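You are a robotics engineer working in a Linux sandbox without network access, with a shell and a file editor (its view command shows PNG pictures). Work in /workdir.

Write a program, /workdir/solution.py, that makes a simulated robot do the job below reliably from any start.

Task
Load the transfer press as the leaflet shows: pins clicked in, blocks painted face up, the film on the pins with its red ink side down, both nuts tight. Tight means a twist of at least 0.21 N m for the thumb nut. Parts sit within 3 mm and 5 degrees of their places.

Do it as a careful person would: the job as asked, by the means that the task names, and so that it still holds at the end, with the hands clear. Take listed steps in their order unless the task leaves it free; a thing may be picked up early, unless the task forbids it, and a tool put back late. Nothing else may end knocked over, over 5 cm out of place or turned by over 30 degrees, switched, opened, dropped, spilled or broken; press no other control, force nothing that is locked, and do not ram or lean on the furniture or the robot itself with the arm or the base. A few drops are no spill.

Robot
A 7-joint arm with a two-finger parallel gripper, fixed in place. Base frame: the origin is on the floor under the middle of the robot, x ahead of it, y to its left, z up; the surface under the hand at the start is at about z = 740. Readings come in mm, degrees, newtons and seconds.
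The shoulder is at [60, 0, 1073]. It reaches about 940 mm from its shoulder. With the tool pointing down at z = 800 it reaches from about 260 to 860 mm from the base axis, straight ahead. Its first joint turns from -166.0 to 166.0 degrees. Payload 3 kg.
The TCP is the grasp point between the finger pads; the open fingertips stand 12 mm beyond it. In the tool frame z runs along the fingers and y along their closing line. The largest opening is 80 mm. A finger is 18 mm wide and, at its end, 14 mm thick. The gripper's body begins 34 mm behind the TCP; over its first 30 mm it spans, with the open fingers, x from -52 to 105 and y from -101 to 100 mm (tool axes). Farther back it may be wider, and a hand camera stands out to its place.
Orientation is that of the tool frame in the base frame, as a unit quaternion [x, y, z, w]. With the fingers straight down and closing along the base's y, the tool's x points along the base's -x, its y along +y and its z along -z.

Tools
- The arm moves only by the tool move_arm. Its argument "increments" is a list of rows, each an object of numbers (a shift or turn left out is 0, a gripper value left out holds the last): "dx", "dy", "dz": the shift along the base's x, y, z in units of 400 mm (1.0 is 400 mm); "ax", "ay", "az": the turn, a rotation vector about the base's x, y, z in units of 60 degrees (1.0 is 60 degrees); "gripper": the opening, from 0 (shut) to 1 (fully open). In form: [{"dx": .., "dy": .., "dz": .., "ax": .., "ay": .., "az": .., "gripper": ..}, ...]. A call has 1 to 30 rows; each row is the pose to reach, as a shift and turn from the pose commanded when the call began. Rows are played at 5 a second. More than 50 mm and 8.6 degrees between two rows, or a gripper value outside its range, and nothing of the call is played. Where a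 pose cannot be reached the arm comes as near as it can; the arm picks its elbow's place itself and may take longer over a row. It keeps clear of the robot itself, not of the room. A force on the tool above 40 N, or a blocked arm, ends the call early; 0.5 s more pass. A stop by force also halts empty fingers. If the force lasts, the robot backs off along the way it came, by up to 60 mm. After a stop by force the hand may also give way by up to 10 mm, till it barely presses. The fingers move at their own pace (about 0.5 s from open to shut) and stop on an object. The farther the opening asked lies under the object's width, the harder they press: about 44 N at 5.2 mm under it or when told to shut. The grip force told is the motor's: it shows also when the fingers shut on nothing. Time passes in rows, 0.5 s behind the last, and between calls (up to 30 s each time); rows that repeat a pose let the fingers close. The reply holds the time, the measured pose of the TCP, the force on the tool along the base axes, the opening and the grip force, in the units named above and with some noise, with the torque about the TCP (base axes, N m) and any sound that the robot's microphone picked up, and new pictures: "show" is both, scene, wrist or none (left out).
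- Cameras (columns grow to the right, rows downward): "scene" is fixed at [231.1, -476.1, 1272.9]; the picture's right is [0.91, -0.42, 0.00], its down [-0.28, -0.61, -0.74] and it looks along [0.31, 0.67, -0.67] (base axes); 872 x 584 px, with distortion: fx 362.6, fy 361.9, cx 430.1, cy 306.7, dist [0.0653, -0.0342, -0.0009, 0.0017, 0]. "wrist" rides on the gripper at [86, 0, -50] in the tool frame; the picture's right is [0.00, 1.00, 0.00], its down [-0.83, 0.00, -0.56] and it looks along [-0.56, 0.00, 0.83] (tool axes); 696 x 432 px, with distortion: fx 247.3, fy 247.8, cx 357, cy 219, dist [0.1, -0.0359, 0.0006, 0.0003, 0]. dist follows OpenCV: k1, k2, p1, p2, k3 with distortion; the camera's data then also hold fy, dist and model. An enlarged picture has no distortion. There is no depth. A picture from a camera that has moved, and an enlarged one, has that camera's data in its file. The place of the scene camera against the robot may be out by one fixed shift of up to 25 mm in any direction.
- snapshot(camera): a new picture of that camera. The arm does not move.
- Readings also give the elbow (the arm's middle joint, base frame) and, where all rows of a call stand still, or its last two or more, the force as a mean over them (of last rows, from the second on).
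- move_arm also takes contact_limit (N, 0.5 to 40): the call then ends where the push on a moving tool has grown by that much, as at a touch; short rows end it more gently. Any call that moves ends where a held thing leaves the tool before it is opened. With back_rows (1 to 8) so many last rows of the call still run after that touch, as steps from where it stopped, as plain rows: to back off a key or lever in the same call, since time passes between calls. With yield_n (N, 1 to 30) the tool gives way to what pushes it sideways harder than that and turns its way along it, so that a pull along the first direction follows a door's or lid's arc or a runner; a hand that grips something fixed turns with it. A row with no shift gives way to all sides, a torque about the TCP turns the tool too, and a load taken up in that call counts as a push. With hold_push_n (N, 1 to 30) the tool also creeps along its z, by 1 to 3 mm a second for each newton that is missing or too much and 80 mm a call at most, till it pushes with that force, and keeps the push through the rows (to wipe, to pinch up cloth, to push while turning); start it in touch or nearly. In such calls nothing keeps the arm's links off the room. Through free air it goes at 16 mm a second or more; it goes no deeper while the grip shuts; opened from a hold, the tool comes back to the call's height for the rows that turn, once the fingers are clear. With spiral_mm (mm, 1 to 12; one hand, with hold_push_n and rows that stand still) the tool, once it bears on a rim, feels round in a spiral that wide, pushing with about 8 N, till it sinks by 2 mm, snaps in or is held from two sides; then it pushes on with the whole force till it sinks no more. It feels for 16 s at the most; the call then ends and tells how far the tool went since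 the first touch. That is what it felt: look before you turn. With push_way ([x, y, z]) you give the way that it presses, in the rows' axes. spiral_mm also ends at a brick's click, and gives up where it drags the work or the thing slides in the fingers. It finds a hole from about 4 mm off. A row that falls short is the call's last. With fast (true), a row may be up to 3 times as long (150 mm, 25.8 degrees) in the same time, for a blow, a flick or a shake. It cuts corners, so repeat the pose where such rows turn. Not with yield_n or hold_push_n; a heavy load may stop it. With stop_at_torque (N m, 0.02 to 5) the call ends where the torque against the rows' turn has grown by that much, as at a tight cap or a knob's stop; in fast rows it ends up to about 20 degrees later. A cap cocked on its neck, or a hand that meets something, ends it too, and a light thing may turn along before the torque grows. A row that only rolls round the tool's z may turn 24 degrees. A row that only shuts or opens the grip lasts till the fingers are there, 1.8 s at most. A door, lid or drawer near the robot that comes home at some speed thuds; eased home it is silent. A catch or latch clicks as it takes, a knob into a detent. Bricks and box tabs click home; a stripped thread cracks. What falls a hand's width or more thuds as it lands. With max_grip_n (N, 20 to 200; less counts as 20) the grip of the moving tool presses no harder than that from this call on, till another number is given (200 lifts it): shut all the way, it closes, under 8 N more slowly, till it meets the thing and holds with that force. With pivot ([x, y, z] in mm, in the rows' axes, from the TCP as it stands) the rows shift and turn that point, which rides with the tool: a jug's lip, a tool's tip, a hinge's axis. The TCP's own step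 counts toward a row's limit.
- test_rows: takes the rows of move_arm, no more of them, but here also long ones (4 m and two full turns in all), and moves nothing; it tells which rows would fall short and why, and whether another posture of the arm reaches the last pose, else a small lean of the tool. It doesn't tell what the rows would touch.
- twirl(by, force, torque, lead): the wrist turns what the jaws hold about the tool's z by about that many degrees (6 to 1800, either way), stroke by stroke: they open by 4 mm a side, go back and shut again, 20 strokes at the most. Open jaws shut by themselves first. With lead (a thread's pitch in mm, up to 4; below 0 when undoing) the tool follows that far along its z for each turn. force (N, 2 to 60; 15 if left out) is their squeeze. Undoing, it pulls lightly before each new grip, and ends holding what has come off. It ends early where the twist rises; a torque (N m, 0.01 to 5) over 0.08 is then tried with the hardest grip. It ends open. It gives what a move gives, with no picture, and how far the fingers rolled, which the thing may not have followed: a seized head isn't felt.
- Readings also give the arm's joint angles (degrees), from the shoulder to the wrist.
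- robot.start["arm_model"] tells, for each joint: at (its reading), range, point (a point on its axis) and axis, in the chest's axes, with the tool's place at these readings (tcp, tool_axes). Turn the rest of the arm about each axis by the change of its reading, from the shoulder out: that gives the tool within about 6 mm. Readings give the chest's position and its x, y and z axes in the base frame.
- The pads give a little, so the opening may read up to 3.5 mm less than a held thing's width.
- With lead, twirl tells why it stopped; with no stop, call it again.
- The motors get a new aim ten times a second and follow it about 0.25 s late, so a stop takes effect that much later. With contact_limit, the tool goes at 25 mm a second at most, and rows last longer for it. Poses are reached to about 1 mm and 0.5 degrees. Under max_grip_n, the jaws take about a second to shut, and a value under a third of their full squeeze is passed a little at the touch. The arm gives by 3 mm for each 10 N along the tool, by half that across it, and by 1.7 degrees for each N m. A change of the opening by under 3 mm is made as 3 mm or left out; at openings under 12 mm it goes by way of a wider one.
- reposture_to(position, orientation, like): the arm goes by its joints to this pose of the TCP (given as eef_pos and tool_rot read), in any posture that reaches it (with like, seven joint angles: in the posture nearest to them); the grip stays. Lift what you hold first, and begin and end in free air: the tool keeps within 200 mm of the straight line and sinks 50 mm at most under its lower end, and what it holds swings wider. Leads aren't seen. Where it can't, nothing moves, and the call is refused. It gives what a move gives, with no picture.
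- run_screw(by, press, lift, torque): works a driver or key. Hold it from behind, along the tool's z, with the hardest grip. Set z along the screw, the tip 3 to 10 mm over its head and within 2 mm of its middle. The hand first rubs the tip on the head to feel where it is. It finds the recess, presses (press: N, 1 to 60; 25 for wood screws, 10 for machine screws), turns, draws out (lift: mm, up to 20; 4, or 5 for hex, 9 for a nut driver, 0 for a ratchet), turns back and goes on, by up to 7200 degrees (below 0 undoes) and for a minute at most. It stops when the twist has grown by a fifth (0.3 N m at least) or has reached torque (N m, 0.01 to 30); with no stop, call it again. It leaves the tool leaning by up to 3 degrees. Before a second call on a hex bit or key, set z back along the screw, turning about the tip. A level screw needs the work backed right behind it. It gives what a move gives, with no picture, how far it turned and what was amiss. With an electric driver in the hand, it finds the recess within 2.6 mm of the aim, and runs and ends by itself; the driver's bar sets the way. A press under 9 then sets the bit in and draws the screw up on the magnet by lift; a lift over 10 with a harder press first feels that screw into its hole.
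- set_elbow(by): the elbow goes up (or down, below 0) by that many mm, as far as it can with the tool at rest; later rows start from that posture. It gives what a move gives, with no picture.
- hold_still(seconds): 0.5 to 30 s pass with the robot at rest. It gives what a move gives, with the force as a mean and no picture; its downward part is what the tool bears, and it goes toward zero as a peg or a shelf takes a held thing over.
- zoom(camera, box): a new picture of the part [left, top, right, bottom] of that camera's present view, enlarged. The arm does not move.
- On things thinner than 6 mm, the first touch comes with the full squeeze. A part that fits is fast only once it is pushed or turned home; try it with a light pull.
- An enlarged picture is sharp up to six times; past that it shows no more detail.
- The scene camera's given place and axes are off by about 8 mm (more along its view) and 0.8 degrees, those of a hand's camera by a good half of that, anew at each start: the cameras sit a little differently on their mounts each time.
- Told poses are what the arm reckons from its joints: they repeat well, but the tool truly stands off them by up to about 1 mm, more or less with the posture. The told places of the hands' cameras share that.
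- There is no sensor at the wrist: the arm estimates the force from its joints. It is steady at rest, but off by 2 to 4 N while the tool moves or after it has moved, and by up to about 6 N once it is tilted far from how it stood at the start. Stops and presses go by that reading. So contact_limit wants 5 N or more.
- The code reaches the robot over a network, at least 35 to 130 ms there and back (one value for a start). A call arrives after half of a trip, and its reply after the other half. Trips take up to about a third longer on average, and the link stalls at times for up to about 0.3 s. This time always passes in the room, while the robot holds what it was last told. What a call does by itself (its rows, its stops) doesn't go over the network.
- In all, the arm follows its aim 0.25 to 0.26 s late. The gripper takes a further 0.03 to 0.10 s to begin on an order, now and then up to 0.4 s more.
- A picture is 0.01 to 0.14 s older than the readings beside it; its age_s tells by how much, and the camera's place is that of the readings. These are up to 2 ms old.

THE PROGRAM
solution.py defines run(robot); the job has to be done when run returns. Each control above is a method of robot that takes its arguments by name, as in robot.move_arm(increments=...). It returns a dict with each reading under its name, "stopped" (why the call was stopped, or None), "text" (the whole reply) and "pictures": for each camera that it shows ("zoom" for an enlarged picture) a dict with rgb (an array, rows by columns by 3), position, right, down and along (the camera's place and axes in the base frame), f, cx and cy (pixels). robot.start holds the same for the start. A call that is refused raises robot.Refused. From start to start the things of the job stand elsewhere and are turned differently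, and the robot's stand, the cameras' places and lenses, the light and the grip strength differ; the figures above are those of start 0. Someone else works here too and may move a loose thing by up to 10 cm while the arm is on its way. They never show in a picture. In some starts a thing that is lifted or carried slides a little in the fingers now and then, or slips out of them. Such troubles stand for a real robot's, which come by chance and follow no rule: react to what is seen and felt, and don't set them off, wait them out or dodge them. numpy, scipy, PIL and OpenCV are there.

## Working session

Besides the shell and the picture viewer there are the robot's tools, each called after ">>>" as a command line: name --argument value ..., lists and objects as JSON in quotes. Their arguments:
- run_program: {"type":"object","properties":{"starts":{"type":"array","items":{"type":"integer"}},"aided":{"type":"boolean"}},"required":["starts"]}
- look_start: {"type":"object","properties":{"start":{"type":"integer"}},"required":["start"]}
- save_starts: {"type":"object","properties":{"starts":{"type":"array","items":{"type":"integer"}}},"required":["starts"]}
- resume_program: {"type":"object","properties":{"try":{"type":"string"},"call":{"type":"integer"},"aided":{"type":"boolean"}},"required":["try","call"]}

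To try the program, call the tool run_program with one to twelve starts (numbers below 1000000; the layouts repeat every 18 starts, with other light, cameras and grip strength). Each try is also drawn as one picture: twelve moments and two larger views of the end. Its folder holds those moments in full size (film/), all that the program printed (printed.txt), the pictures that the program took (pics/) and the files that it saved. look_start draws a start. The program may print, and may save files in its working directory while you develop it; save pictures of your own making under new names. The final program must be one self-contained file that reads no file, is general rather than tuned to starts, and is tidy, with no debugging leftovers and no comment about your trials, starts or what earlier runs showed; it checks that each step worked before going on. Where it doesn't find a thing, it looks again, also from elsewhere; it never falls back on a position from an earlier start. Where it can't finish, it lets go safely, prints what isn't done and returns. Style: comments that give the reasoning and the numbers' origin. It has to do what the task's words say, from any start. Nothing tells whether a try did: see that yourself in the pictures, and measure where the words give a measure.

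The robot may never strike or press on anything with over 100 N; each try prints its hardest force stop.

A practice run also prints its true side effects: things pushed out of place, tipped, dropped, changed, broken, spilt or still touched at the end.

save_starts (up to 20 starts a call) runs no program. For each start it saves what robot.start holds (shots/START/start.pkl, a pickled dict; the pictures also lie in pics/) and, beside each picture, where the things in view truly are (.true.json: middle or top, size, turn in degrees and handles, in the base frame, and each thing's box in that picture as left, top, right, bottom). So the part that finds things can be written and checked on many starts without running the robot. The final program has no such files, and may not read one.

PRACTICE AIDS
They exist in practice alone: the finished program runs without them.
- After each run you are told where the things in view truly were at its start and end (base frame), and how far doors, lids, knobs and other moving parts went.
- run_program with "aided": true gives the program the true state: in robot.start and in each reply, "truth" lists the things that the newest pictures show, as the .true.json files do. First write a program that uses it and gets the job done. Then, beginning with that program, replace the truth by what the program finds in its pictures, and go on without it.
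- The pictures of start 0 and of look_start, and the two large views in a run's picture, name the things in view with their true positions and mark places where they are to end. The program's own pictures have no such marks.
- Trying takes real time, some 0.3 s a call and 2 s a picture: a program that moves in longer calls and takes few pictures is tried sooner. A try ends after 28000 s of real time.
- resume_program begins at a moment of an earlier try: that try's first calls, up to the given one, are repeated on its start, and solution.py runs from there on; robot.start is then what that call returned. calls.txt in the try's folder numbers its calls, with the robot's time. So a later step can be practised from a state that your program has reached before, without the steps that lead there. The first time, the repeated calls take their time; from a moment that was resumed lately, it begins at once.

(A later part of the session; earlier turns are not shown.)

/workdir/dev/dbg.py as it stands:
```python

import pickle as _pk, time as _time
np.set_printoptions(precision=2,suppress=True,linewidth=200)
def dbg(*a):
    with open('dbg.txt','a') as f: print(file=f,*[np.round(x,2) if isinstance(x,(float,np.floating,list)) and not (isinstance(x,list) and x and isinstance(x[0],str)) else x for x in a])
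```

```bash
cd /workdir && ls && wc -l src/*.py dev/*.py && cat dev/build.sh && cat src/10_geometry.py src/40_arm.py
```

```text
dev
pics
runs
shots
solution.py
src
start0
   214 src/10_geometry.py
   248 src/20_vision.py
    87 src/30_models.py
   191 src/40_arm.py
    67 src/50_bench.py
   147 src/55_parts.py
   159 src/60_cell.py
   202 src/65_finder.py
    92 src/70_grips.py
   247 src/80_handling.py
   288 src/90_job.py
     9 dev/aided.py
    46 dev/base0.py
    17 dev/cache.py
    39 dev/d.py
    12 dev/data.py
     5 dev/dbg.py
    33 dev/exp.py
    25 dev/geofit.py
    12 dev/layouts.py
    17 dev/load.py
    13 dev/main_collect.py
     4 dev/main_exp.py
    11 dev/main_full.py
    18 dev/main_parts.py
    46 dev/main_r.py
    12 dev/mont.py
    38 dev/p.py
    19 dev/top.py
    43 dev/why.py
  2361 total
#!/bin/bash
# build.sh [main.py]: development build with debug output
cd /workdir; cat src/*.py dev/dbg.py $@ > solution.py; python3 -m py_compile solution.py && rm -rf __pycache__
import collections
import contextlib
import itertools

import cv2
import numpy as np
from scipy.optimize import least_squares
from scipy.spatial.transform import Rotation

# ---------------------------------------------------------------------------------------------
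# Poses are 4 x 4 matrices. Lengths are in mm and angles in degrees throughout.
# ---------------------------------------------------------------------------------------------

X, Y, Z = np.eye(3)


def pose(rot=np.eye(3), at=(0, 0, 0)):
    out = np.eye(4)
    out[:3, :3], out[:3, 3] = rot, at
    return out


def shift(x=0.0, y=0.0, z=0.0):
    return pose(at=(x, y, z))


def turn(axis, angle):
    return pose(cv2.Rodrigues(np.radians(angle) * np.asarray(axis, float))[0])


def twist(v):
    """The pose of three shifts and a rotation vector."""
    return pose(cv2.Rodrigues(np.radians(np.asarray(v[3:], float)))[0], v[:3])


def untwist(t):
    return np.r_[t[:3, 3], Rotation.from_matrix(t[:3, :3]).as_rotvec(degrees=True)]


def inv(t):
    return pose(t[:3, :3].T, -t[:3, :3].T @ t[:3, 3])


def apply(t, points):
    return np.asarray(points, float) @ t[:3, :3].T + t[:3, 3]


def unit(v):
    v = np.asarray(v, float)
    return v / np.maximum(np.linalg.norm(v, axis=-1, keepdims=True), 1e-9)


def angle_between(a, b):
    return np.degrees(np.arccos(np.clip(unit(a) @ unit(b), -1, 1)))


def heading(v):
    return np.degrees(np.arctan2(v[1], v[0]))


def distance(a, b):
    return np.linalg.norm(a[:3, 3] - b[:3, 3])


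def about(point, motion):
    """The turn `motion`, made about `point` instead of the origin."""
    return shift(*point) @ motion @ shift(*-np.asarray(point, float))


def swing(a, b):
    """The smallest turn that takes direction a to direction b."""
    axis = np.cross(a, b)
    if np.linalg.norm(axis) < 1e-6:
        axis = np.cross(a, (0.6, 0.8, 0.01))
    return turn(unit(axis), angle_between(a, b))


def between(a, b, part):
    """The pose `part` of the way from a to b: a straight line and a turn about one axis."""
    spin = Rotation.from_matrix(b[:3, :3] @ a[:3, :3].T).as_rotvec(degrees=True)
    return pose(twist(np.r_[0, 0, 0, spin * part])[:3, :3] @ a[:3, :3],
                a[:3, 3] + part * (b[:3, 3] - a[:3, 3]))


def steps_between(a, b, mm, degrees):
    gap = untwist(inv(a) @ b)
    return max(1, int(np.ceil(max(np.linalg.norm(gap[:3]) / mm, np.linalg.norm(gap[3:]) / degrees))))


def cut(way, mm, degrees):
    """The poses after the first along a way, in steps of at most that size."""
    return [between(a, b, (i + 1) / n) for a, b in zip(way, way[1:])
            for n in [steps_between(a, b, mm, degrees)] for i in range(n)]


class Solids:
    """Boxes and cylinders (round about their own z), each a pose and three half sizes."""

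    def __init__(self, items=()):
        items = list(items)
        self.poses = np.array([i[0] for i in items], float).reshape(-1, 4, 4)
        self.halves = np.array([i[1] for i in items], float).reshape(-1, 3)
        self.round = np.array([i[2] for i in items], bool)

    def __iter__(self):
        return zip(self.poses, self.halves, self.round)

    def __add__(self, other):
        return Solids([*self, *other])

    def moved(self, t):
        return Solids(zip(t @ self.poses, self.halves, self.round))

    def extent(self, axes):
        """How far each solid reaches from its middle along the given axes (solid, axis, 3)."""
        local = np.abs(axes @ self.poses[:, :3, :3]) * self.halves[:, None]
        across = np.where(self.round[:, None], np.hypot(local[..., 0], local[..., 1]),
                          local[..., 0] + local[..., 1])
        return across + local[..., 2]

    def gaps(self, other):
        """Clearance from each of these solids to the nearest of `other`, by separating axes.

        It is never more than the true distance, and below zero where two solids overlap."""
        mine, theirs = len(self.round), len(other.round)
        a = np.broadcast_to(self.poses[:, None, :3, :3].swapaxes(2, 3), (mine, theirs, 3, 3))
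        b = np.broadcast_to(other.poses[None, :, :3, :3].swapaxes(2, 3), (mine, theirs, 3, 3))
        offset = other.poses[None, :, :3, 3] - self.poses[:, None, :3, 3]
        crossed = np.cross(a[:, :, :, None], b[:, :, None]).reshape(mine, theirs, 9, 3)
        radial = [offset - (offset * m[:, :, 2]).sum(-1, keepdims=True) * m[:, :, 2] for m in (a, b)]
        axes = unit(np.concatenate([a, b, crossed, np.stack(radial, 2)], 2))
        gap = np.abs((axes * offset[:, :, None]).sum(-1))
        gap -= self.extent(axes.reshape(mine, -1, 3)).reshape(gap.shape)
        gap -= other.extent(axes.swapaxes(0, 1).reshape(theirs, -1, 3)).reshape(theirs, mine, -1).swapaxes(0, 1)
        gap[np.linalg.norm(axes, axis=-1) < 0.5] = -1e3
        return gap.max(2).min(1)

    def hide(self, points, eye, shrink=0.15):
        """Which points are hidden from the eye. Solids shrink a little to spare their own edges."""
        hidden = np.zeros(len(points), bool)
        for t, half, is_round in self:
            start = apply(inv(t), points)
            ray = apply(inv(t), eye) - start
            ray[np.abs(ray) < 1e-9] = 1e-9
            half = half - shrink
            first, second = (-half - start) / ray, (half - start) / ray
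            enter = np.maximum(np.minimum(first, second).max(1), 0)
            leave = np.minimum(np.maximum(first, second).min(1), 1)
            if is_round:
                speed = (ray[:, :2] ** 2).sum(1)
                nearest = -(start[:, :2] * ray[:, :2]).sum(1) / speed
                inside = nearest ** 2 - ((start[:, :2] ** 2).sum(1) - half[0] ** 2) / speed
                chord = np.sqrt(np.maximum(inside, 0))
                enter, leave = np.maximum(enter, nearest - chord), np.minimum(leave, nearest + chord)
            hidden |= leave > enter
        return hidden


def box(x, y, z):
    """A box from its three ranges."""
    ranges = np.sort(np.array([x, y, z], float), axis=1)
    return shift(*ranges.mean(1)), (ranges[:, 1] - ranges[:, 0]) / 2, False


def rod(radius, z, x=0.0, y=0.0):
    return shift(x, y, np.mean(z)), np.array([radius, radius, abs(z[1] - z[0]) / 2]), True


def line(a, b, spacing):
    """Samples along an edge, as rows of a point and the edge's direction there."""
    a, b = np.array(a, float), np.array(b, float)
    count = max(2, int(np.linalg.norm(b - a) / spacing))
    parts = (np.arange(count)[:, None] + 0.5) / count
    return np.c_[a + parts * (b - a), np.tile(unit(b - a), (count, 1))]


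def rectangle(x, y, z, spacing):
    corners = [(x[0], y[0], z), (x[1], y[0], z), (x[1], y[1], z), (x[0], y[1], z)]
    return np.vstack([line(corners[i - 1], corners[i], spacing) for i in range(4)])


def cage(x, y, z, spacing):
    """The twelve edges of a box."""
    posts = [line((i, j, z[0]), (i, j, z[1]), spacing) for i in x for j in y]
    return np.vstack([rectangle(x, y, z[0], spacing), rectangle(x, y, z[1], spacing), *posts])


def ring(radius, z, count, x=0.0, y=0.0):
    a = np.linspace(0, 2 * np.pi, count, endpoint=False)
    c, s = np.cos(a), np.sin(a)
    return np.c_[x + radius * c, y + radius * s, z + 0 * a, -s, c, 0 * a]


class Shape:
    """A rigid thing: its solids, its sharp edges, and the rods whose flanks show as outlines."""

    def __init__(self, solids, edges=(), flanks=(), spacing=1.0):
        self.solids = Solids(solids)
        self.edges = np.vstack(edges) if len(edges) else np.zeros((0, 6))
        self.flanks, self.spacing = flanks, spacing

    def outline(self, at, eye, blockers=Solids()):
        """The edge samples that the eye sees of this thing at pose `at`, in the thing's frame."""
        local_eye = apply(inv(at), eye)
        rows = [self.edges]
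        for t, half, _ in self.flanks:
            towards = local_eye - t[:3, 3]
            spread = np.degrees(np.arccos(min(1.0, half[0] / max(np.hypot(*towards[:2]), 1e-6))))
            for side in (-1, 1):
                foot = t[:3, 3] + half[0] * turn(Z, heading(towards) + side * spread)[:3, 0]
                rows.append(line(foot - half[2] * Z, foot + half[2] * Z, self.spacing))
        rows = np.vstack(rows)
        rows = rows[~self.solids.hide(rows[:, :3], local_eye)]
        return rows[~blockers.hide(apply(at, rows[:, :3]), eye)]


# ---------------------------------------------------------------------------------------------
# The arm.
# ---------------------------------------------------------------------------------------------

class Trouble(Exception):
    """A step did not go as it should; it may be tried again."""


class Kinematics:
    """The arm's joints, for telling beforehand what it reaches and where its wrist will be."""

    # The robot's own column and the plate that it stands on (base frame).
    BODY = Solids([rod(95, (BENCH_Z, 1130), 60), box((-190, 180), (-130, 225), (690, BENCH_Z))])

    def __init__(self, start):
        model = start["arm_model"]
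        chest = np.array(start["chest position"])
        self.at, self.range = np.array(model["at"]), np.array(model["range"])
        self.points, self.axes = np.array(model["point"]) + chest, unit(model["axis"])
        self.tool = pose(np.array(model["tool_axes"]).T, model["tcp"] + chest)

    def forward(self, joints):
        """The tool's pose, and a point on each joint's axis with that axis."""
        t, points, axes = np.eye(4), np.empty((7, 3)), np.empty((7, 3))
        for i, change in enumerate(np.radians(joints - self.at)):
            points[i], axes[i] = t[:3, :3] @ self.points[i] + t[:3, 3], t[:3, :3] @ self.axes[i]
            rot = cv2.Rodrigues(change * self.axes[i])[0]
            t = t @ pose(rot, self.points[i] - rot @ self.points[i])
        return t @ self.tool, points, axes

    def solve(self, target, joints):
        """Damped least squares from the given joints, 6 degrees inside the limits; or None."""
        low, high = self.range[:, 0] + 6, self.range[:, 1] - 6
        joints = np.clip(joints, low, high)
        for k in range(40):
            tool, points, axes = self.forward(joints)
            # 300 mm weigh as much as one radian.
            miss = np.r_[(target[:3, 3] - tool[:3, 3]) / 300,
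                         Rotation.from_matrix(target[:3, :3] @ tool[:3, :3].T).as_rotvec()]
            if np.abs(miss).max() < 2e-3 and k > 2:
                return joints
            slopes = np.vstack([np.cross(axes, tool[:3, 3] - points).T / 300, axes.T])
            miss *= min(1, 0.5 / np.linalg.norm(miss))
            # The spare freedom keeps the elbow up and the joints off their limits.
            wish = np.clip(low + 20 - joints, 0, None) - np.clip(joints - high + 20, 0, None)
            wish[2] -= 0.5 * joints[2]
            wish = np.radians(wish) * 0.3 * (k < 20)
            for _ in range(2):
                move = wish + slopes.T @ np.linalg.solve(slopes @ slopes.T + 1e-3 * np.eye(6), miss - slopes @ wish)
                stuck = ((joints <= low) & (move < 0)) | ((joints >= high) & (move > 0))
                if not stuck.any():
                    break
                slopes, wish = slopes * ~stuck, wish * ~stuck
            joints = np.clip(joints + np.degrees(move), low, high)
        return None

    def may_reach(self, target):
        """A quick test: the last joint's housing, 210 mm behind the TCP, is within 800 mm."""
        return np.linalg.norm(target[:3, 3] - 210 * target[:3, 2] - self.points[0]) < 800

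    def swivel(self, target):
        return heading(target[:3, 3] - 210 * target[:3, 2] - self.points[0])

    def roll(self, target):
        """About where the last joint stands at a pose; it grows as the hand turns clockwise."""
        roll = self.swivel(target) - heading((swing(target[:3, 2], -Z) @ target)[:3, 0]) + 180
        middle = self.range[6].mean()
        return (roll - middle + 180) % 360 - 180 + middle

    def natural(self, target):
        """Joints for a pose in the plain elbow-up posture; or None."""
        if not self.may_reach(target):
            return None
        return self.solve(target, np.array([self.swivel(target), 15, 0, 110, 0, 55, self.roll(target)]))

    def links(self, joints):
        """The wrist's housing and the forearm."""
        _, points, axes = self.forward(joints)
        forearm = unit(points[3] - points[4])
        return Solids([(shift(*points[4]) @ swing(Z, axes[5]), (55, 55, 85), True),
                       (shift(*points[4] + 190 * forearm) @ swing(Z, forearm), (75, 75, 150), True)])

    def ease(self, joints):
        """Degrees from the nearest joint limit."""
        return min((joints - self.range[:, 0]).min(), (self.range[:, 1] - joints).min())


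class Arm:
    """Moves and pictures. Rows are laid out from the measured pose, so errors never add up."""

    def __init__(self, robot):
        self.robot = robot
        self.kinematics = Kinematics(robot.start)
        self.correction = np.eye(4)
        self.note(robot.start)

    def note(self, reply):
        self.tool = pose(Rotation.from_quat(reply["tool_rot"]).as_matrix(), reply["eef_pos"])
        self.joints = np.array(reply["joint angles"])
        self.width, self.force = reply["width"], np.array(reply["force"])
        return reply

    def rows(self, poses, opening=None):
        rows = []
        for t in poses:
            spin = Rotation.from_matrix(t[:3, :3] @ self.tool[:3, :3].T).as_rotvec(degrees=True)
            values = np.r_[(t[:3, 3] - self.tool[:3, 3]) / 400, spin / 60]
            rows.append(dict(zip(("dx", "dy", "dz", "ax", "ay", "az"), values.tolist())))
            if opening is not None:
                rows[-1]["gripper"] = float(np.clip(opening / 80, 0, 1))
        return rows

    def follow(self, waypoints, mm=40, degrees=7.5, opening=None, **options):
        """Go through the waypoints in rows of at most that size. Returns the last reply."""
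        poses = cut([self.tool, *waypoints], mm, degrees)
        while poses:
            # A call holds 30 rows, and its turn has to stay under half a circle.
            count = min(30, int(170 / degrees))
            poses[:1] = cut([self.tool, poses[0]], 48, 8.3)
            part, poses = poses[:count], poses[count:]
            reply = self.note(self.robot.move_arm(increments=self.rows(part, opening), **options))
            if reply["stopped"]:
                break
        return reply

    def go(self, waypoints, **options):
        """A move through free air: any stop, or falling short, is trouble."""
        reply = self.follow(waypoints, **options)
        # Rows count from the commanded pose, which after a push lies deeper than the hand was.
        if not reply["stopped"] and 3 < distance(self.tool, waypoints[-1]) < 20:
            reply = self.follow(waypoints[-1:], mm=10)
        miss = untwist(inv(self.tool) @ waypoints[-1])
        if reply["stopped"] or np.linalg.norm(miss[:3]) > 5 or np.linalg.norm(miss[3:]) > 3:
            raise Trouble(f"a move ended early ({reply['stopped'] or 'out of reach'})")

    def push(self, force, rows=6, **options):
        """Bear straight down with that force for so many rows."""
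        return self.note(self.robot.move_arm(increments=self.rows([self.tool] * rows), hold_push_n=force,
                                             push_way=[0, 0, -1], **options))

    def relieve(self):
        """Stop bearing down, or the hand would jump ahead when the fingers open."""
        for _ in range(3):
            if self.force[2] < 3.5:
                break
            # The arm gives by about 0.4 mm for each newton.
            self.follow([shift(z=0.35 * self.force[2]) @ self.tool] * 2, mm=5)

    def settle(self, target):
        """Come to a pose more exactly than the 1 mm and 0.5 degrees of a single move."""
        for _ in range(4):
            miss = untwist(inv(self.tool) @ target)
            if np.linalg.norm(miss[:3]) < 0.3 and np.linalg.norm(miss[3:]) < 0.15:
                break
            self.go([target, target], mm=15, degrees=4)

    def spin(self, by, point):
        """Turn the hand clockwise, as seen from above, about the plumb line through a point."""
        pivot = np.r_[point[:2] - self.tool[:2, 3], 0]
        # Only a pure roll may take rows of 24 degrees.
        roll = np.linalg.norm(pivot) < 0.5 and angle_between(self.tool[:3, 2], -Z) < 0.4
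        count = int(np.ceil(abs(by) / (23 if roll else 8)))
        rows = [dict(az=-by * (i + 1) / count / 60) for i in range(count)]
        return self.note(self.robot.move_arm(increments=rows, **({} if roll else dict(pivot=pivot.tolist()))))

    def grip(self, opening, **options):
        return self.note(self.robot.move_arm(increments=self.rows([self.tool] * 2, opening), **options))

    def view(self, picture):
        tool = View(picture).told @ inv(MOUNT)
        view = View(picture, self.correction, (fingers(self.width + 1) + fingers(self.width - 1)).moved(tool))
        view.tool = tool
        return view

    def snapshot(self):
        return self.view(self.robot.snapshot(camera="wrist")["pictures"]["wrist"])

    def zoom(self, points):
        """An enlarged picture that takes in the given points, as far as the camera sees them."""
        # A picture is older than the readings, so the arm has to have come to rest.
        self.note(self.robot.hold_still(seconds=0.5))
        lens = View(self.robot.start["pictures"]["wrist"])
        lens.camera = self.tool @ MOUNT @ self.correction
        uv = np.clip(lens.project(points), 0, lens.size)
        # Pictures are sharp up to six times.
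        half = np.maximum((uv.max(0) - uv.min(0)) / 2, lens.size / 12)
        middle = np.clip((uv.max(0) + uv.min(0)) / 2, half, lens.size - half)
        reply = self.robot.zoom(camera="wrist", box=[int(v) for v in (*middle - half, *middle + half)])
        return self.view(reply["pictures"]["zoom"])
```

```bash
cd /workdir && cat src/90_job.py
```

```text
# ---------------------------------------------------------------------------------------------
# The steps of the leaflet.
# ---------------------------------------------------------------------------------------------

BLOCK_TOP = BED + 18                         # the pins' shoulders end at the same height
FILM_TOP = BLOCK_TOP + 2
PLATEN_TOP = FILM_TOP + 17.5
COLLAR_TOP = PLATEN_TOP + 10
NUT_FIRST = STUD_TOP + 4.7                   # a nut's middle where its thread meets the stud's
NUT_LAST = COLLAR_TOP + 8.2                  # and where it meets the collar
PITCH = 1.25
TIGHT = 0.21                                 # N m
NUTS = ("first nut", "second nut")


def side(name):
    """The first of a pair goes to the left."""
    return int(name.startswith("second"))


class Loader(Handler):
    def round_goals(self, x, y, z, flips=(0,)):
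        return [(0, self.press @ shift(x, y, z) @ turn(Z, yaw) @ turn(Y, flip))
                for yaw in range(0, 360, 6) for flip in flips]

    def fit_in(self, name, goals, height, marks, home):
        """Fetch a part and lower it into its seat from `height`, till home(tool) says that it is in."""
        plan = self.fetch(name, goals)
        for _ in range(3):
            tool = self.bring_over(plan, height, [marks])
            if home(tool):
                return plan.goal
            self.arm.relieve()
            self.arm.go([shift(z=tool[2, 3] + height - self.arm.tool[2, 3]) @ self.arm.tool], mm=5)
        raise Trouble(f"the {name} does not go into its place")

    def sinks(self, tool):
        """Lower a part that fits loosely; where it catches on an edge, feel round for the way in."""
        arm = self.arm
        left = self.lower(tool, 3, 6, 1.5)
        dbg("left", left)
        if left > 1.5:
            show(self, "spiral", arm.push(9, spiral_mm=3))
            arm.relieve()
            left = self.lower(shift(z=tool[2, 3] - arm.tool[2, 3]) @ arm.tool, 3, 6, 1.5)
            dbg("left", left)
        return left < 1.5

    def clicks(self, tool):
        """Push a pin home. Its catch bears 5 to 8 mm above the seat; higher up, it stands on the rim."""
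        left = self.lower(tool, 2, 6, 1)
        dbg("left", left)
        for force in (16, 20, 26):
            reply = self.arm.push(force, **(dict(spiral_mm=3) if left > 9 else {}))
            self.feel()
            left = self.arm.tool[2, 3] - tool[2, 3]
            show(self, "push", reply); dbg("left", left)
            if any(sound in reply["text"].partition("heard")[2] for sound in ("snap", "click")):
                return True
        return False

    def load_pin(self, name):
        hole = PIN_HOLES[side(name)]
        marks = patch(self.press @ shift(*hole, BED), 26)
        self.let_go(self.fit_in(name, self.round_goals(*hole, BED + 9), 16, marks, self.clicks))

    def load_block(self, name):
        seat = self.press @ shift(POCKET_X[name], POCKET_Y, BED + 9)
        self.let_go(self.fit_in(name, [(0, seat), (0, seat @ turn(Z, 180))], 20, patch(seat, 36, 48, -4), self.sinks))

    def load_film(self, name):
        """The hand cannot lie level this low. So it hooks the raised film over the pins' tips and
        opens, and the film swings down on the lower finger."""
        arm = self.arm
        hinge = self.press @ shift(0, PIN_HOLES[0][1], BLOCK_TOP + 8)
        plan = self.fetch(name, [(angle, hinge @ turn(X, -angle) @ shift(y=-FILM_HOLE_Y)) for angle in (18, 24, 30, 36)])
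        dbg("film plan", rel(self, plan.goal), rel(self, plan.goal @ inv(plan.grip.hold)))
        tool = plan.goal @ inv(self.held.hold)
        self.travel(shift(z=20) @ tool)
        arm.settle(shift(z=8) @ tool)
        dbg("left", self.lower(tool, 0, 6, 1))
        self.held, self.things[name] = None, (FILM, self.press @ shift(0, PIN_HOLES[0][1] - FILM_HOLE_Y, FILM_TOP - 1))
        for opening in (14, 24, 36, 48, 60, 70, 80):
            arm.grip(opening)
        arm.go([arm.tool @ shift(z=-40)], mm=5)

    def load_platen(self, name):
        seat = self.press @ shift(0, POCKET_Y, FILM_TOP + 21)
        goals = [(0, seat), (0, seat @ turn(Z, 180))]
        self.let_go(self.fit_in(name, goals, STUD_TOP - FILM_TOP + 8, patch(seat, 131, 16, 10), self.sinks))

    def stud_marks(self, name):
        return patch(self.press @ shift(*STUDS[side(name)], STUD_TOP - 8), 26)

    def load_collar(self, name):
        goals = self.round_goals(*STUDS[side(name)], PLATEN_TOP + 5, (0, 180))
        self.let_go(self.fit_in(name, goals, STUD_TOP - PLATEN_TOP + 8, self.stud_marks(name), self.sinks))

    def load_nut(self, name):
        """Set a nut on its stud, boss down, and give it a first turn so that the thread holds it."""
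        nut = self.fit_in(name, self.round_goals(*STUDS[side(name)], NUT_FIRST), 12, self.stud_marks(name), self.sinks)
        nut = shift(*(self.arm.tool @ self.held.hold)[:3, 3] - nut[:3, 3]) @ nut
        by = min(120, self.room_to_turn(self.arm.tool, nut, self.obstacles()))
        if by:
            show(self, "first turn %d" % by, self.arm.spin(by, nut[:3, 3]))
        self.let_go(nut)

    def room_to_turn(self, tool, nut, obstacles):
        """How many degrees the hand can turn a nut clockwise from a pose."""
        kinematics = self.arm.kinematics
        # It stops 25 degrees short of the last joint's limit. A turn that is no pure roll fills a call sooner.
        most = min(kinematics.range[6, 1] - 25 - kinematics.roll(tool), 276 if tilt(tool) > 179.9 else 228)
        by = 0
        while by + 12 <= most and self.strain(about(nut[:3, 3], turn(Z, -by - 12)) @ tool, 42, obstacles) < np.inf:
            by += 12
        return by

    def stance(self, name):
        """The grip on a nut that allows the longest stroke, and that stroke. At a stud beyond the
        upright hand's reach, the hand leans and makes shorter strokes."""
        nut, others, kinematics = self.things[name][1], self.obstacles(without=[name]), self.arm.kinematics
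        best = (None, 0)
        for lean in LEANS[:7]:
            for yaw in range(0, 360, 12):
                # The fingertips end just above the collar.
                grip = next(level_grips(nut, nut[:3, 3], 31.2, [yaw], (0,), nut[2, 3] - 6.6, [lean]))
                if (kinematics.range[6, 0] + 22 < kinematics.roll(grip.tool) < kinematics.range[6, 1] - 25 - best[1]
                        and self.strain(grip.tool, grip.opening, others) < np.inf):
                    best = max(best, (grip, self.room_to_turn(grip.tool, nut, others)), key=lambda b: b[1])
            if best[1] >= 96:
                break
        if not best[1]:
            raise Trouble(f"the hand cannot turn the {name}")
        return best

    def approach_nut(self, name):
        self.review()
        grip, stroke = self.stance(name)
        dbg("stance", name, rel(self, grip.tool), stroke)
        self.travel(shift(z=30) @ grip.tool, grip.opening)
        self.see_nut(name)
        self.arm.go([self.things[name][1] @ inv(grip.hold)], mm=8)
        return grip, stroke

    def see_nut(self, name):
        """Measure a nut on its stud. Returns how far above the collar it is."""
        nut = self.things[name][1]
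        view = self.arm.zoom(corners(NUT, nut, 8))
        seen, score = best_fit([view], NUT, [shift(z=z) @ nut for z in (0, -2, 2)], (0.5, 0.5, 2, 0, 0, 0), 1.5)
        dbg("nut", score, rel(self, seen)[:3])
        if score < 0.35:
            keep(view, [(NUT, seen)])
            raise Trouble(f"the {name} is not on its stud")
        self.things[name] = (NUT, seen)
        return seen[2, 3] - BENCH_Z - NUT_LAST

    def stroke(self, name, grip, by):
        """One stroke with a light grip, which slips before it does any harm."""
        arm, nut = self.arm, self.things[name][1]
        arm.settle(nut @ inv(grip.hold))
        arm.grip(0, max_grip_n=20)
        show(self, "stroke %d" % by, arm.spin(by, nut[:3, 3]))
        arm.grip(grip.opening)
        arm.spin(-by, nut[:3, 3])
        self.things[name] = (NUT, shift(z=-PITCH * by / 360) @ nut)

    def run_down(self, name):
        """Run a nut down to just above its collar. Tightened alone, it would lever the platen up."""
        grip, stroke = self.approach_nut(name)
        gap = first = self.see_nut(name)
        turned = 0
        while gap > 0.8:
            if turned * PITCH / 360 > 2 * (first - gap) + 3:
                raise Trouble(f"the {name} does not run down its thread")
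            # A picture after each half turn or more.
            due = min((gap - 0.5) / PITCH * 360, stroke * np.ceil(180 / stroke))
            for _ in range(count := int(np.ceil(due / stroke))):
                self.stroke(name, grip, due / count)
            turned, gap = turned + due, self.see_nut(name)
        self.arm.go([shift(z=30) @ self.arm.tool], mm=8)

    def tighten(self, name):
        """Turn a nut with the hardest grip, step by step, till the twist is surely over TIGHT.

        Readings scatter by 0.09 N m, so one of 0.55 or two in a row of 0.40 are three times that
        above it. A little higher the pads slip, which spares the thread."""
        arm = self.arm
        grip, stroke = self.approach_nut(name)
        nut, tight = self.things[name][1], False
        for _ in range(int(np.ceil(720 / stroke))):
            arm.settle(nut @ inv(grip.hold))
            arm.grip(0, max_grip_n=200)
            twists = [0.0]
            while not tight and len(twists) <= stroke // 12:
                twists.append(arm.spin(12, nut[:3, 3])["ft_torque"][2])
                tight = twists[-1] > TIGHT + 0.34 or np.mean(twists[-2:]) > TIGHT + 0.19
            dbg("twists", twists[1:])
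            arm.grip(grip.opening)
            if tight:
                break
            arm.spin(-12 * (len(twists) - 1), nut[:3, 3])
        arm.go([shift(z=30) @ arm.tool], mm=8)
        if not tight:
            raise Trouble(f"the {name} does not come tight")

    def review(self):
        """Look at the press from above, and follow it if it has shifted. Returns the picture."""
        view = self.look(self.press @ shift(0, -15, BLOCK_TOP), (150, 95), 250, self.facing)
        load = Solids(solid for name in self.placed for solid in PARTS[name].solids.moved(self.things[name][1]))
        seen, score = fit([view], PRESS, self.press, (2, 2, 0.3, 0, 0, 0.7), 2.5, self.covers())
        dbg("review", score, untwist(inv(self.press) @ seen)[[0, 1, 2, 5]])
        # One picture is good to about half a mm.
        if score > 0.5 and np.linalg.norm(patch(seen, 135, 59) - patch(self.press, 135, 59), axis=1).max() > 0.7:
            moved, self.press = levelled(seen) @ inv(self.press), levelled(seen)
            self.things.update({name: (shape, moved @ at) for name, (shape, at) in self.things.items() if name in self.placed})
        return view

    def verify(self, name):
        """See that a part that has been let go sits in its place."""
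        view, (shape, at) = self.review(), self.things[name]
        guesses = [shift(x, y) @ at for x, y in ((0, 0), (2, 0), (-2, 0), (0, 2), (0, -2))]
        seen, score = best_fit([view], shape, guesses, (2, 2, 0.5, 0, 0, 1), 2, self.obstacles(without=[name]))
        dbg("verify", name, score, (inv(self.press) @ seen - inv(self.press) @ at)[:3, 3], untwist(seen @ inv(at))[5])
        keep(view, [(shape, seen)])
        if score < 0.3 or distance(seen, at) > 2.5:
            raise Trouble(f"the {name} does not sit in its place")

    def load(self, name):
        {PIN: self.load_pin, BLOCK: self.load_block, FILM: self.load_film, PLATEN: self.load_platen,
         COLLAR: self.load_collar, NUT: self.load_nut}[PARTS[name]](name)
        self.placed.add(name)
        try:
            self.verify(name)
        except Trouble:
            self.placed.remove(name)
            raise

    def recover(self):
        """After trouble: get clear, and put back what is still in the hand."""
        arm = self.arm
        arm.relieve()
        with contextlib.suppress(Lost):
            self.feel()
        if not self.held and arm.width < 75:
            arm.grip(arm.width + 4)
        arm.follow([shift(z=30) @ arm.tool], mm=8, contact_limit=15)
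        if self.held:
            self.put_down(self.taken)

    def persist(self, step, name):
        """Do a step; after trouble, start it afresh a few times."""
        for attempt in range(5):
            try:
                if attempt:
                    self.recover()
                return step(name)
            except Trouble as trouble:
                print(f"Trouble with the {name}: {trouble}.")
                dbg("TROUBLE", name, str(trouble))
                last = trouble
        raise last

    def withdraw(self):
        """Leave the hand empty, well above the press."""
        with contextlib.suppress(Trouble):
            self.recover()
        self.arm.follow([shift(z=max(0, BENCH_Z + 260 - self.arm.tool[2, 3])) @ self.arm.tool], mm=15, contact_limit=20)


def run(robot):
    loader = Loader(robot)
    steps = [(f"load the {name}", loader.load, name) for name in PARTS]
    steps += [(f"run down the {name}", loader.run_down, name) for name in NUTS]
    # Twice in turn, as each nut changes the load on the other.
    steps += [(f"tighten the {name}", loader.tighten, name) for name in NUTS * 2]
    try:
        loader.find_press()
        loader.survey()
        while steps:
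            loader.persist(*steps[0][1:])
            steps.pop(0)
        print("The press is loaded and both nuts are tight.")
    except (Trouble, robot.Refused) as trouble:
        print(f"Stopped: {trouble}. Not done: {', '.join(dict.fromkeys(step[0] for step in steps))}.")
    if loader.press is not None:
        loader.withdraw()
```

```bash
cd /workdir && cat src/80_handling.py
```

```text
# ---------------------------------------------------------------------------------------------
# Picking up and putting down.
# ---------------------------------------------------------------------------------------------

Plan = collections.namedtuple("Plan", "cost grip goal")
RELEASE = 6.5                                # the fingers open by this much to let a part go


class Stuck(Trouble):
    """No grip on a part is free."""


def near(solids, point, reach):
    gaps = solids.gaps(Solids([rod(1, (point[2] - 1, point[2] + 1), *point[:2])]))
    return Solids(itertools.compress(solids, gaps < reach))


def kind_of(grip):
    return (np.round(grip.hold, 2) + 0).tobytes()


class Handler(Finder):
    def strain(self, tool, opening, obstacles):
        """The cost of a hand pose: tight gaps, joints near their limits; infinite if impossible."""
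        kinematics = self.arm.kinematics
        if tool[2, 2] > -0.1 or not kinematics.may_reach(tool):
            return np.inf
        hand = fingers(opening) + PALM
        wanted = np.r_[[1, 1, 2] * 2, [2] * len(PALM.round)]
        spare = np.inf
        for rise in (0, 3, 15, 30):
            gaps = hand.moved(shift(z=rise) @ tool).gaps(obstacles) - wanted
            if gaps.min() < 0:
                return np.inf
            # The floor under the fingertips is known well, so their margin is judged 3 mm higher up.
            if rise == 3:
                spare = min(gaps[:6].min(), gaps[6:].min() / 2.5)
        joints = self.posture(tool, obstacles)
        if joints is None or self.posture(shift(z=45) @ tool, obstacles, joints) is None:
            return np.inf
        return 6 * max(0, 3 - spare) + max(0, 25 - kinematics.ease(joints)) / 2 + abs(joints[6] + 45) / 60

    def plan(self, name, grips, goals, without=None):
        """The cheapest grip on a part that serves one of the (cost, pose) goals; or None."""
        shape, at = self.things[name]
        others = self.obstacles(without=[name, without])
        here = near(others, at[:3, 3], 450) + shape.solids.moved(at)
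        served, best, goals = {}, Plan(np.inf, None, None), sorted(goals, key=lambda goal: goal[0])
        for grip in sorted(grips, key=lambda grip: grip.cost) if goals else ():
            # Trying a kind of grip on all goals takes a good part of a second.
            if len(served) > (40 if best.grip else 150):
                break
            if grip.cost + served.get(kind_of(grip), goals[0])[0] >= best.cost:
                continue
            cost = grip.cost + self.strain(grip.tool, grip.opening, here)
            if cost < best.cost:
                if kind_of(grip) not in served:
                    served[kind_of(grip)] = self.serve(grip, goals, others)
                price, goal = served[kind_of(grip)]
                if cost + price < best.cost:
                    best = Plan(cost + price, grip, goal)
        return best if best.grip else None

    def serve(self, grip, goals, obstacles):
        """The cheapest goal for a part in this grip, with its cost."""
        best = (np.inf, None)
        for cost, goal in goals:
            # A search for the very best would take long, and a few points make no difference.
            if cost < best[0] - 3:
                cost += self.strain(goal @ inv(grip.hold), grip.width + RELEASE, obstacles)
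                best = min(best, (cost, goal), key=lambda g: g[0])
        return best

    def perches(self, name, goals):
        """Ways to lay a pin on a front corner of the press, from where it can be taken for the goals."""
        others, lying = self.obstacles(without=[name]), lay(PIN, turn(Y, 90), 0)
        useful = [(grip.cost + self.serve(grip, goals, others)[0], grip) for grip in grips_for(PIN, lying)
                  if grip.opening > 24 and grip.cost >= min(PIN_LEANS) / 3]
        perches = []
        for side, (x, y), yaw in itertools.product((1, -1), ((119, -43), (123, -47)), range(0, 360, 10)):
            perch = self.press @ shift(side * x, y, BED) @ turn(Z, yaw) @ lying
            if PIN.solids.moved(shift(z=3) @ perch).gaps(others).min() > 2.9:
                perches.append((min((cost + self.strain(perch @ inv(grip.hold), grip.opening, others)
                                     for cost, grip in useful if cost < np.inf), default=np.inf), perch))
        return [perch for perch in perches if perch[0] < np.inf]

    def parks(self, name, shun=None):
        """Ways to lay a part on the bench's front strip where it is easy to take again, not near `shun`."""
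        shape, at = self.things[name]
        others = self.obstacles(without=[name])
        spots = [self.bench @ shift(x, y) for x in range(-360, 370, 15) for y in range(-170, -100, 15)]
        columns = Solids(rod(1, (BENCH_Z + 1, BENCH_Z + 220), *spot[:2, 3]) for spot in spots)
        room = columns.gaps(Solids(solid for solid in others if solid[0][2, 3] > BENCH_Z)) - {PIN: 20, BLOCK: 41}.get(shape, 16)
        merit = np.minimum(room, 40) - [distance(spot, at) / 30 + 100 * (shun is not None and distance(spot, shun) < 90)
                                        for spot in spots]
        resting = lay(shape, turn(Y, 90 if shape is PIN else 0), 0)
        plain = min(grips_for(shape, resting), key=lambda grip: grip.cost)
        # A disc that is let go within 35 degrees of flat falls flat, and can then be taken from any side.
        flat = [(abs(tip) / 2, tip + flip) for tip in (0, 12, -12, 24, -24, 35, -35)
                for flip in {COLLAR: (0, 180), NUT: (0,)}.get(shape, ())]
        # A nut that lies upside down is stood on its rim, which it falls onto from 105 degrees.
        unchanged = (25, min(tilt(at), 105 if shape is NUT else 180)) if flat else (0, 0)
        parks, chosen = [], []
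        for i in np.argsort(-merit):
            if room[i] > 3 and len(chosen) < 3 and all(distance(spots[i], other) > 50 for other in chosen):
                places = [spots[i] @ turn(Z, yaw) @ resting for yaw in range(0, 360, 20)]
                strains = [self.strain(place @ inv(plain.hold), plain.opening, others) for place in places]
                chosen += [spots[i]] * int(min(strains) < np.inf)
                for k, place in enumerate(places):
                    ways = [(price + min(strains), tip) for price, tip in flat]
                    ways.append((unchanged[0] + min(strains[k], strains[k - len(places) // 2]), unchanged[1]))
                    parks += [(merit.max() - merit[i] + price, lay(shape, place @ turn(Y, tip), BENCH_Z))
                              for price, tip in ways if price < np.inf]
        return parks

    def next_move(self, name, goals):
        """What to move next, and how, to bring a part nearer to its goals; and whether that reaches one."""
        def all_grips(name):
            shape, at = self.things[name]
            return grips_for(shape, at) + (list(rough_grips(shape, at)) if shape in SMALL else [])

        shape, at = self.things[name]
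        grips = grips_for(shape, at)
        plan = self.plan(name, grips, goals)
        if plan:
            return name, plan, True
        if shape is PIN:
            plan = self.plan(name, grips, self.perches(name, goals))
        if not plan and shape not in (FILM, PLATEN):
            grips, goals = all_grips(name), self.parks(name)
            plan = self.plan(name, grips, goals)
        if plan:
            return name, plan, False
        neighbours = [other for other in self.things if PARTS.get(other) in (*SMALL, BLOCK)
                      and other != name and other not in self.placed and distance(self.things[other][1], at) < 130]
        for other in sorted(neighbours, key=lambda other: distance(self.things[other][1], at)):
            if self.plan(name, grips, goals, without=other):
                plan = self.plan(other, all_grips(other), self.parks(other, shun=at))
                if plan:
                    return other, plan, False
        raise Stuck(f"there is no way to take hold of the {name}")

    def fetch(self, name, goals):
        """Get a part into the hand for one of the goals; it or a neighbour may have to be shifted first."""
        for _ in range(6):
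            self.examine(name)
            moved, plan, final = self.next_move(name, goals)
            if moved != name:
                self.examine(moved)
                moved, plan, final = self.next_move(name, goals)
            self.pick(moved, plan.grip)
            if final:
                return plan
            self.put_down(plan)
        raise Trouble(f"the {name} will not lie as it is needed")

    def pick(self, name, grip):
        arm, (shape, at) = self.arm, self.things[name]
        dbg("pick", name, rel(self, at), "tool", rel(self, grip.tool), "cost", grip.cost, "open", grip.opening, "rough" * grip.rough)
        self.travel(shift(z=30) @ grip.tool, grip.opening)
        tool = self.confirm(name) @ inv(at) @ grip.tool
        arm.go([shift(z=20) @ tool], mm=10)
        arm.settle(shift(z=20) @ tool)
        if self.lower(tool, 0, 8) > 1.5:
            raise Lost(f"the fingers met something on the way to the {name}")
        hold = inv(arm.tool) @ tool @ grip.hold
        hold[1, 3] = grip.hold[1, 3]
        # In small steps, so that a part that is swept along is not flung.
        for opening in np.arange(grip.opening - 5, grip.width, -5) if grip.rough else ():
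            arm.grip(opening)
        show(self, "grip", arm.grip(0, max_grip_n=200))
        # The pads give by up to 3.5 mm.
        if not (3 if grip.rough else max(0.5, grip.width - 4)) < arm.width < grip.width + 2:
            arm.grip(grip.opening)
            raise Lost(f"the fingers did not shut on the {name}")
        self.held, self.grip_width = Held(name, shape, hold), arm.width
        self.taken = Plan(0, grip, arm.tool @ hold)
        del self.things[name]
        way = -30 * at[:3, 1] if shape is FILM else 15 * Z
        reply = arm.follow([shift(*way) @ arm.tool], mm=4, contact_limit=15)
        show(self, "lift", reply)
        self.feel()

    def feel(self):
        """The fingers shut altogether when a part leaves them. It then lies about under the hand."""
        if self.held and self.arm.width < min(self.grip_width / 2, 4):
            (name, shape, hold), self.held = self.held, None
            self.things[name] = (shape, shift(*(self.arm.tool @ hold)[:2, 3], BENCH_Z + 8))
            raise Lost(f"the {name} slipped out of the fingers")

    def lower(self, target, beyond, limit=6, mm=2):
        """Down to a pose and `beyond`, till something is touched. Returns the height left over."""
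        reply = self.arm.follow([shift(z=-beyond) @ target], mm=mm, contact_limit=limit)
        show(self, "lower", reply)
        self.feel()
        return self.arm.tool[2, 3] - target[2, 3]

    def see_held(self, also=()):
        """Measure how the part sits in the fingers now. Returns the picture, which shows `also` too."""
        arm, (name, shape, hold) = self.arm, self.held
        view = arm.zoom(np.vstack([corners(shape, arm.tool @ hold, 6), *also]))
        self.feel()
        # Between flat pads a part can only slide and turn in their plane.
        found = []
        for slide in [(0, 0, 0), *itertools.product((-5, 0, 5), (-5, 0, 5), (-10, 0, 10))]:
            guess = view.tool @ twist((slide[0], 0, slide[1], 0, slide[2], 0)) @ hold
            found.append(fit([view], shape, guess, (2, 0.4, 2, 0.7, 4, 0.7), 2.0, self.obstacles(), view.tool))
            if found[0][1] > 0.7:
                break
        at, score = max(found, key=lambda f: f[1])
        dbg("held", name, score, len(found), untwist(inv(view.tool) @ at @ inv(hold))[3:], (inv(view.tool) @ at - hold)[:3, 3])
        keep(view, [(shape, at), (PRESS, self.press, (0, 255, 0), self.obstacles() + shape.solids.moved(at))])
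        if score > 0.4:
            self.held = Held(name, shape, inv(view.tool) @ at)
        return view

    def bring_over(self, plan, height, marks=()):
        """Hold the part `height` above its goal, true to the press as seen at the marks. Returns the tool's goal."""
        arm, goal = self.arm, plan.goal
        self.travel(shift(z=height) @ goal @ inv(self.held.hold))
        if not plan.grip.rough:
            view = self.see_held(marks)
        if len(marks):
            covers = self.covers() + self.held.shape.solids.moved(view.tool @ self.held.hold)
            seen, score = fit([view], PRESS, self.press, (0.7, 0.7, 0.3, 0, 0, 0), 1.5, covers)
            dbg("press seen", score, untwist(inv(self.press) @ seen)[:3])
            if score > 0.5 and distance(seen, self.press) < 2.5:
                goal = seen @ inv(self.press) @ goal
        tool = goal @ inv(self.held.hold)
        arm.settle(shift(z=height) @ tool)
        self.feel()
        return tool

    def let_go(self, at):
        arm, (name, shape, _) = self.arm, self.held
        arm.relieve()
        self.things[name], self.held = (shape, at), None
        arm.grip(min(80, arm.width + RELEASE + 1))
        arm.go([shift(z=30) @ arm.tool], mm=8)

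    def put_down(self, plan):
        dbg("put down", self.held.name, rel(self, plan.goal), "tool", rel(self, plan.goal @ inv(plan.grip.hold)), plan.cost)
        if self.lower(self.bring_over(plan, 12), 3, 5, 1) > 5:
            dbg("  put down high")
        self.let_go(plan.goal)
```

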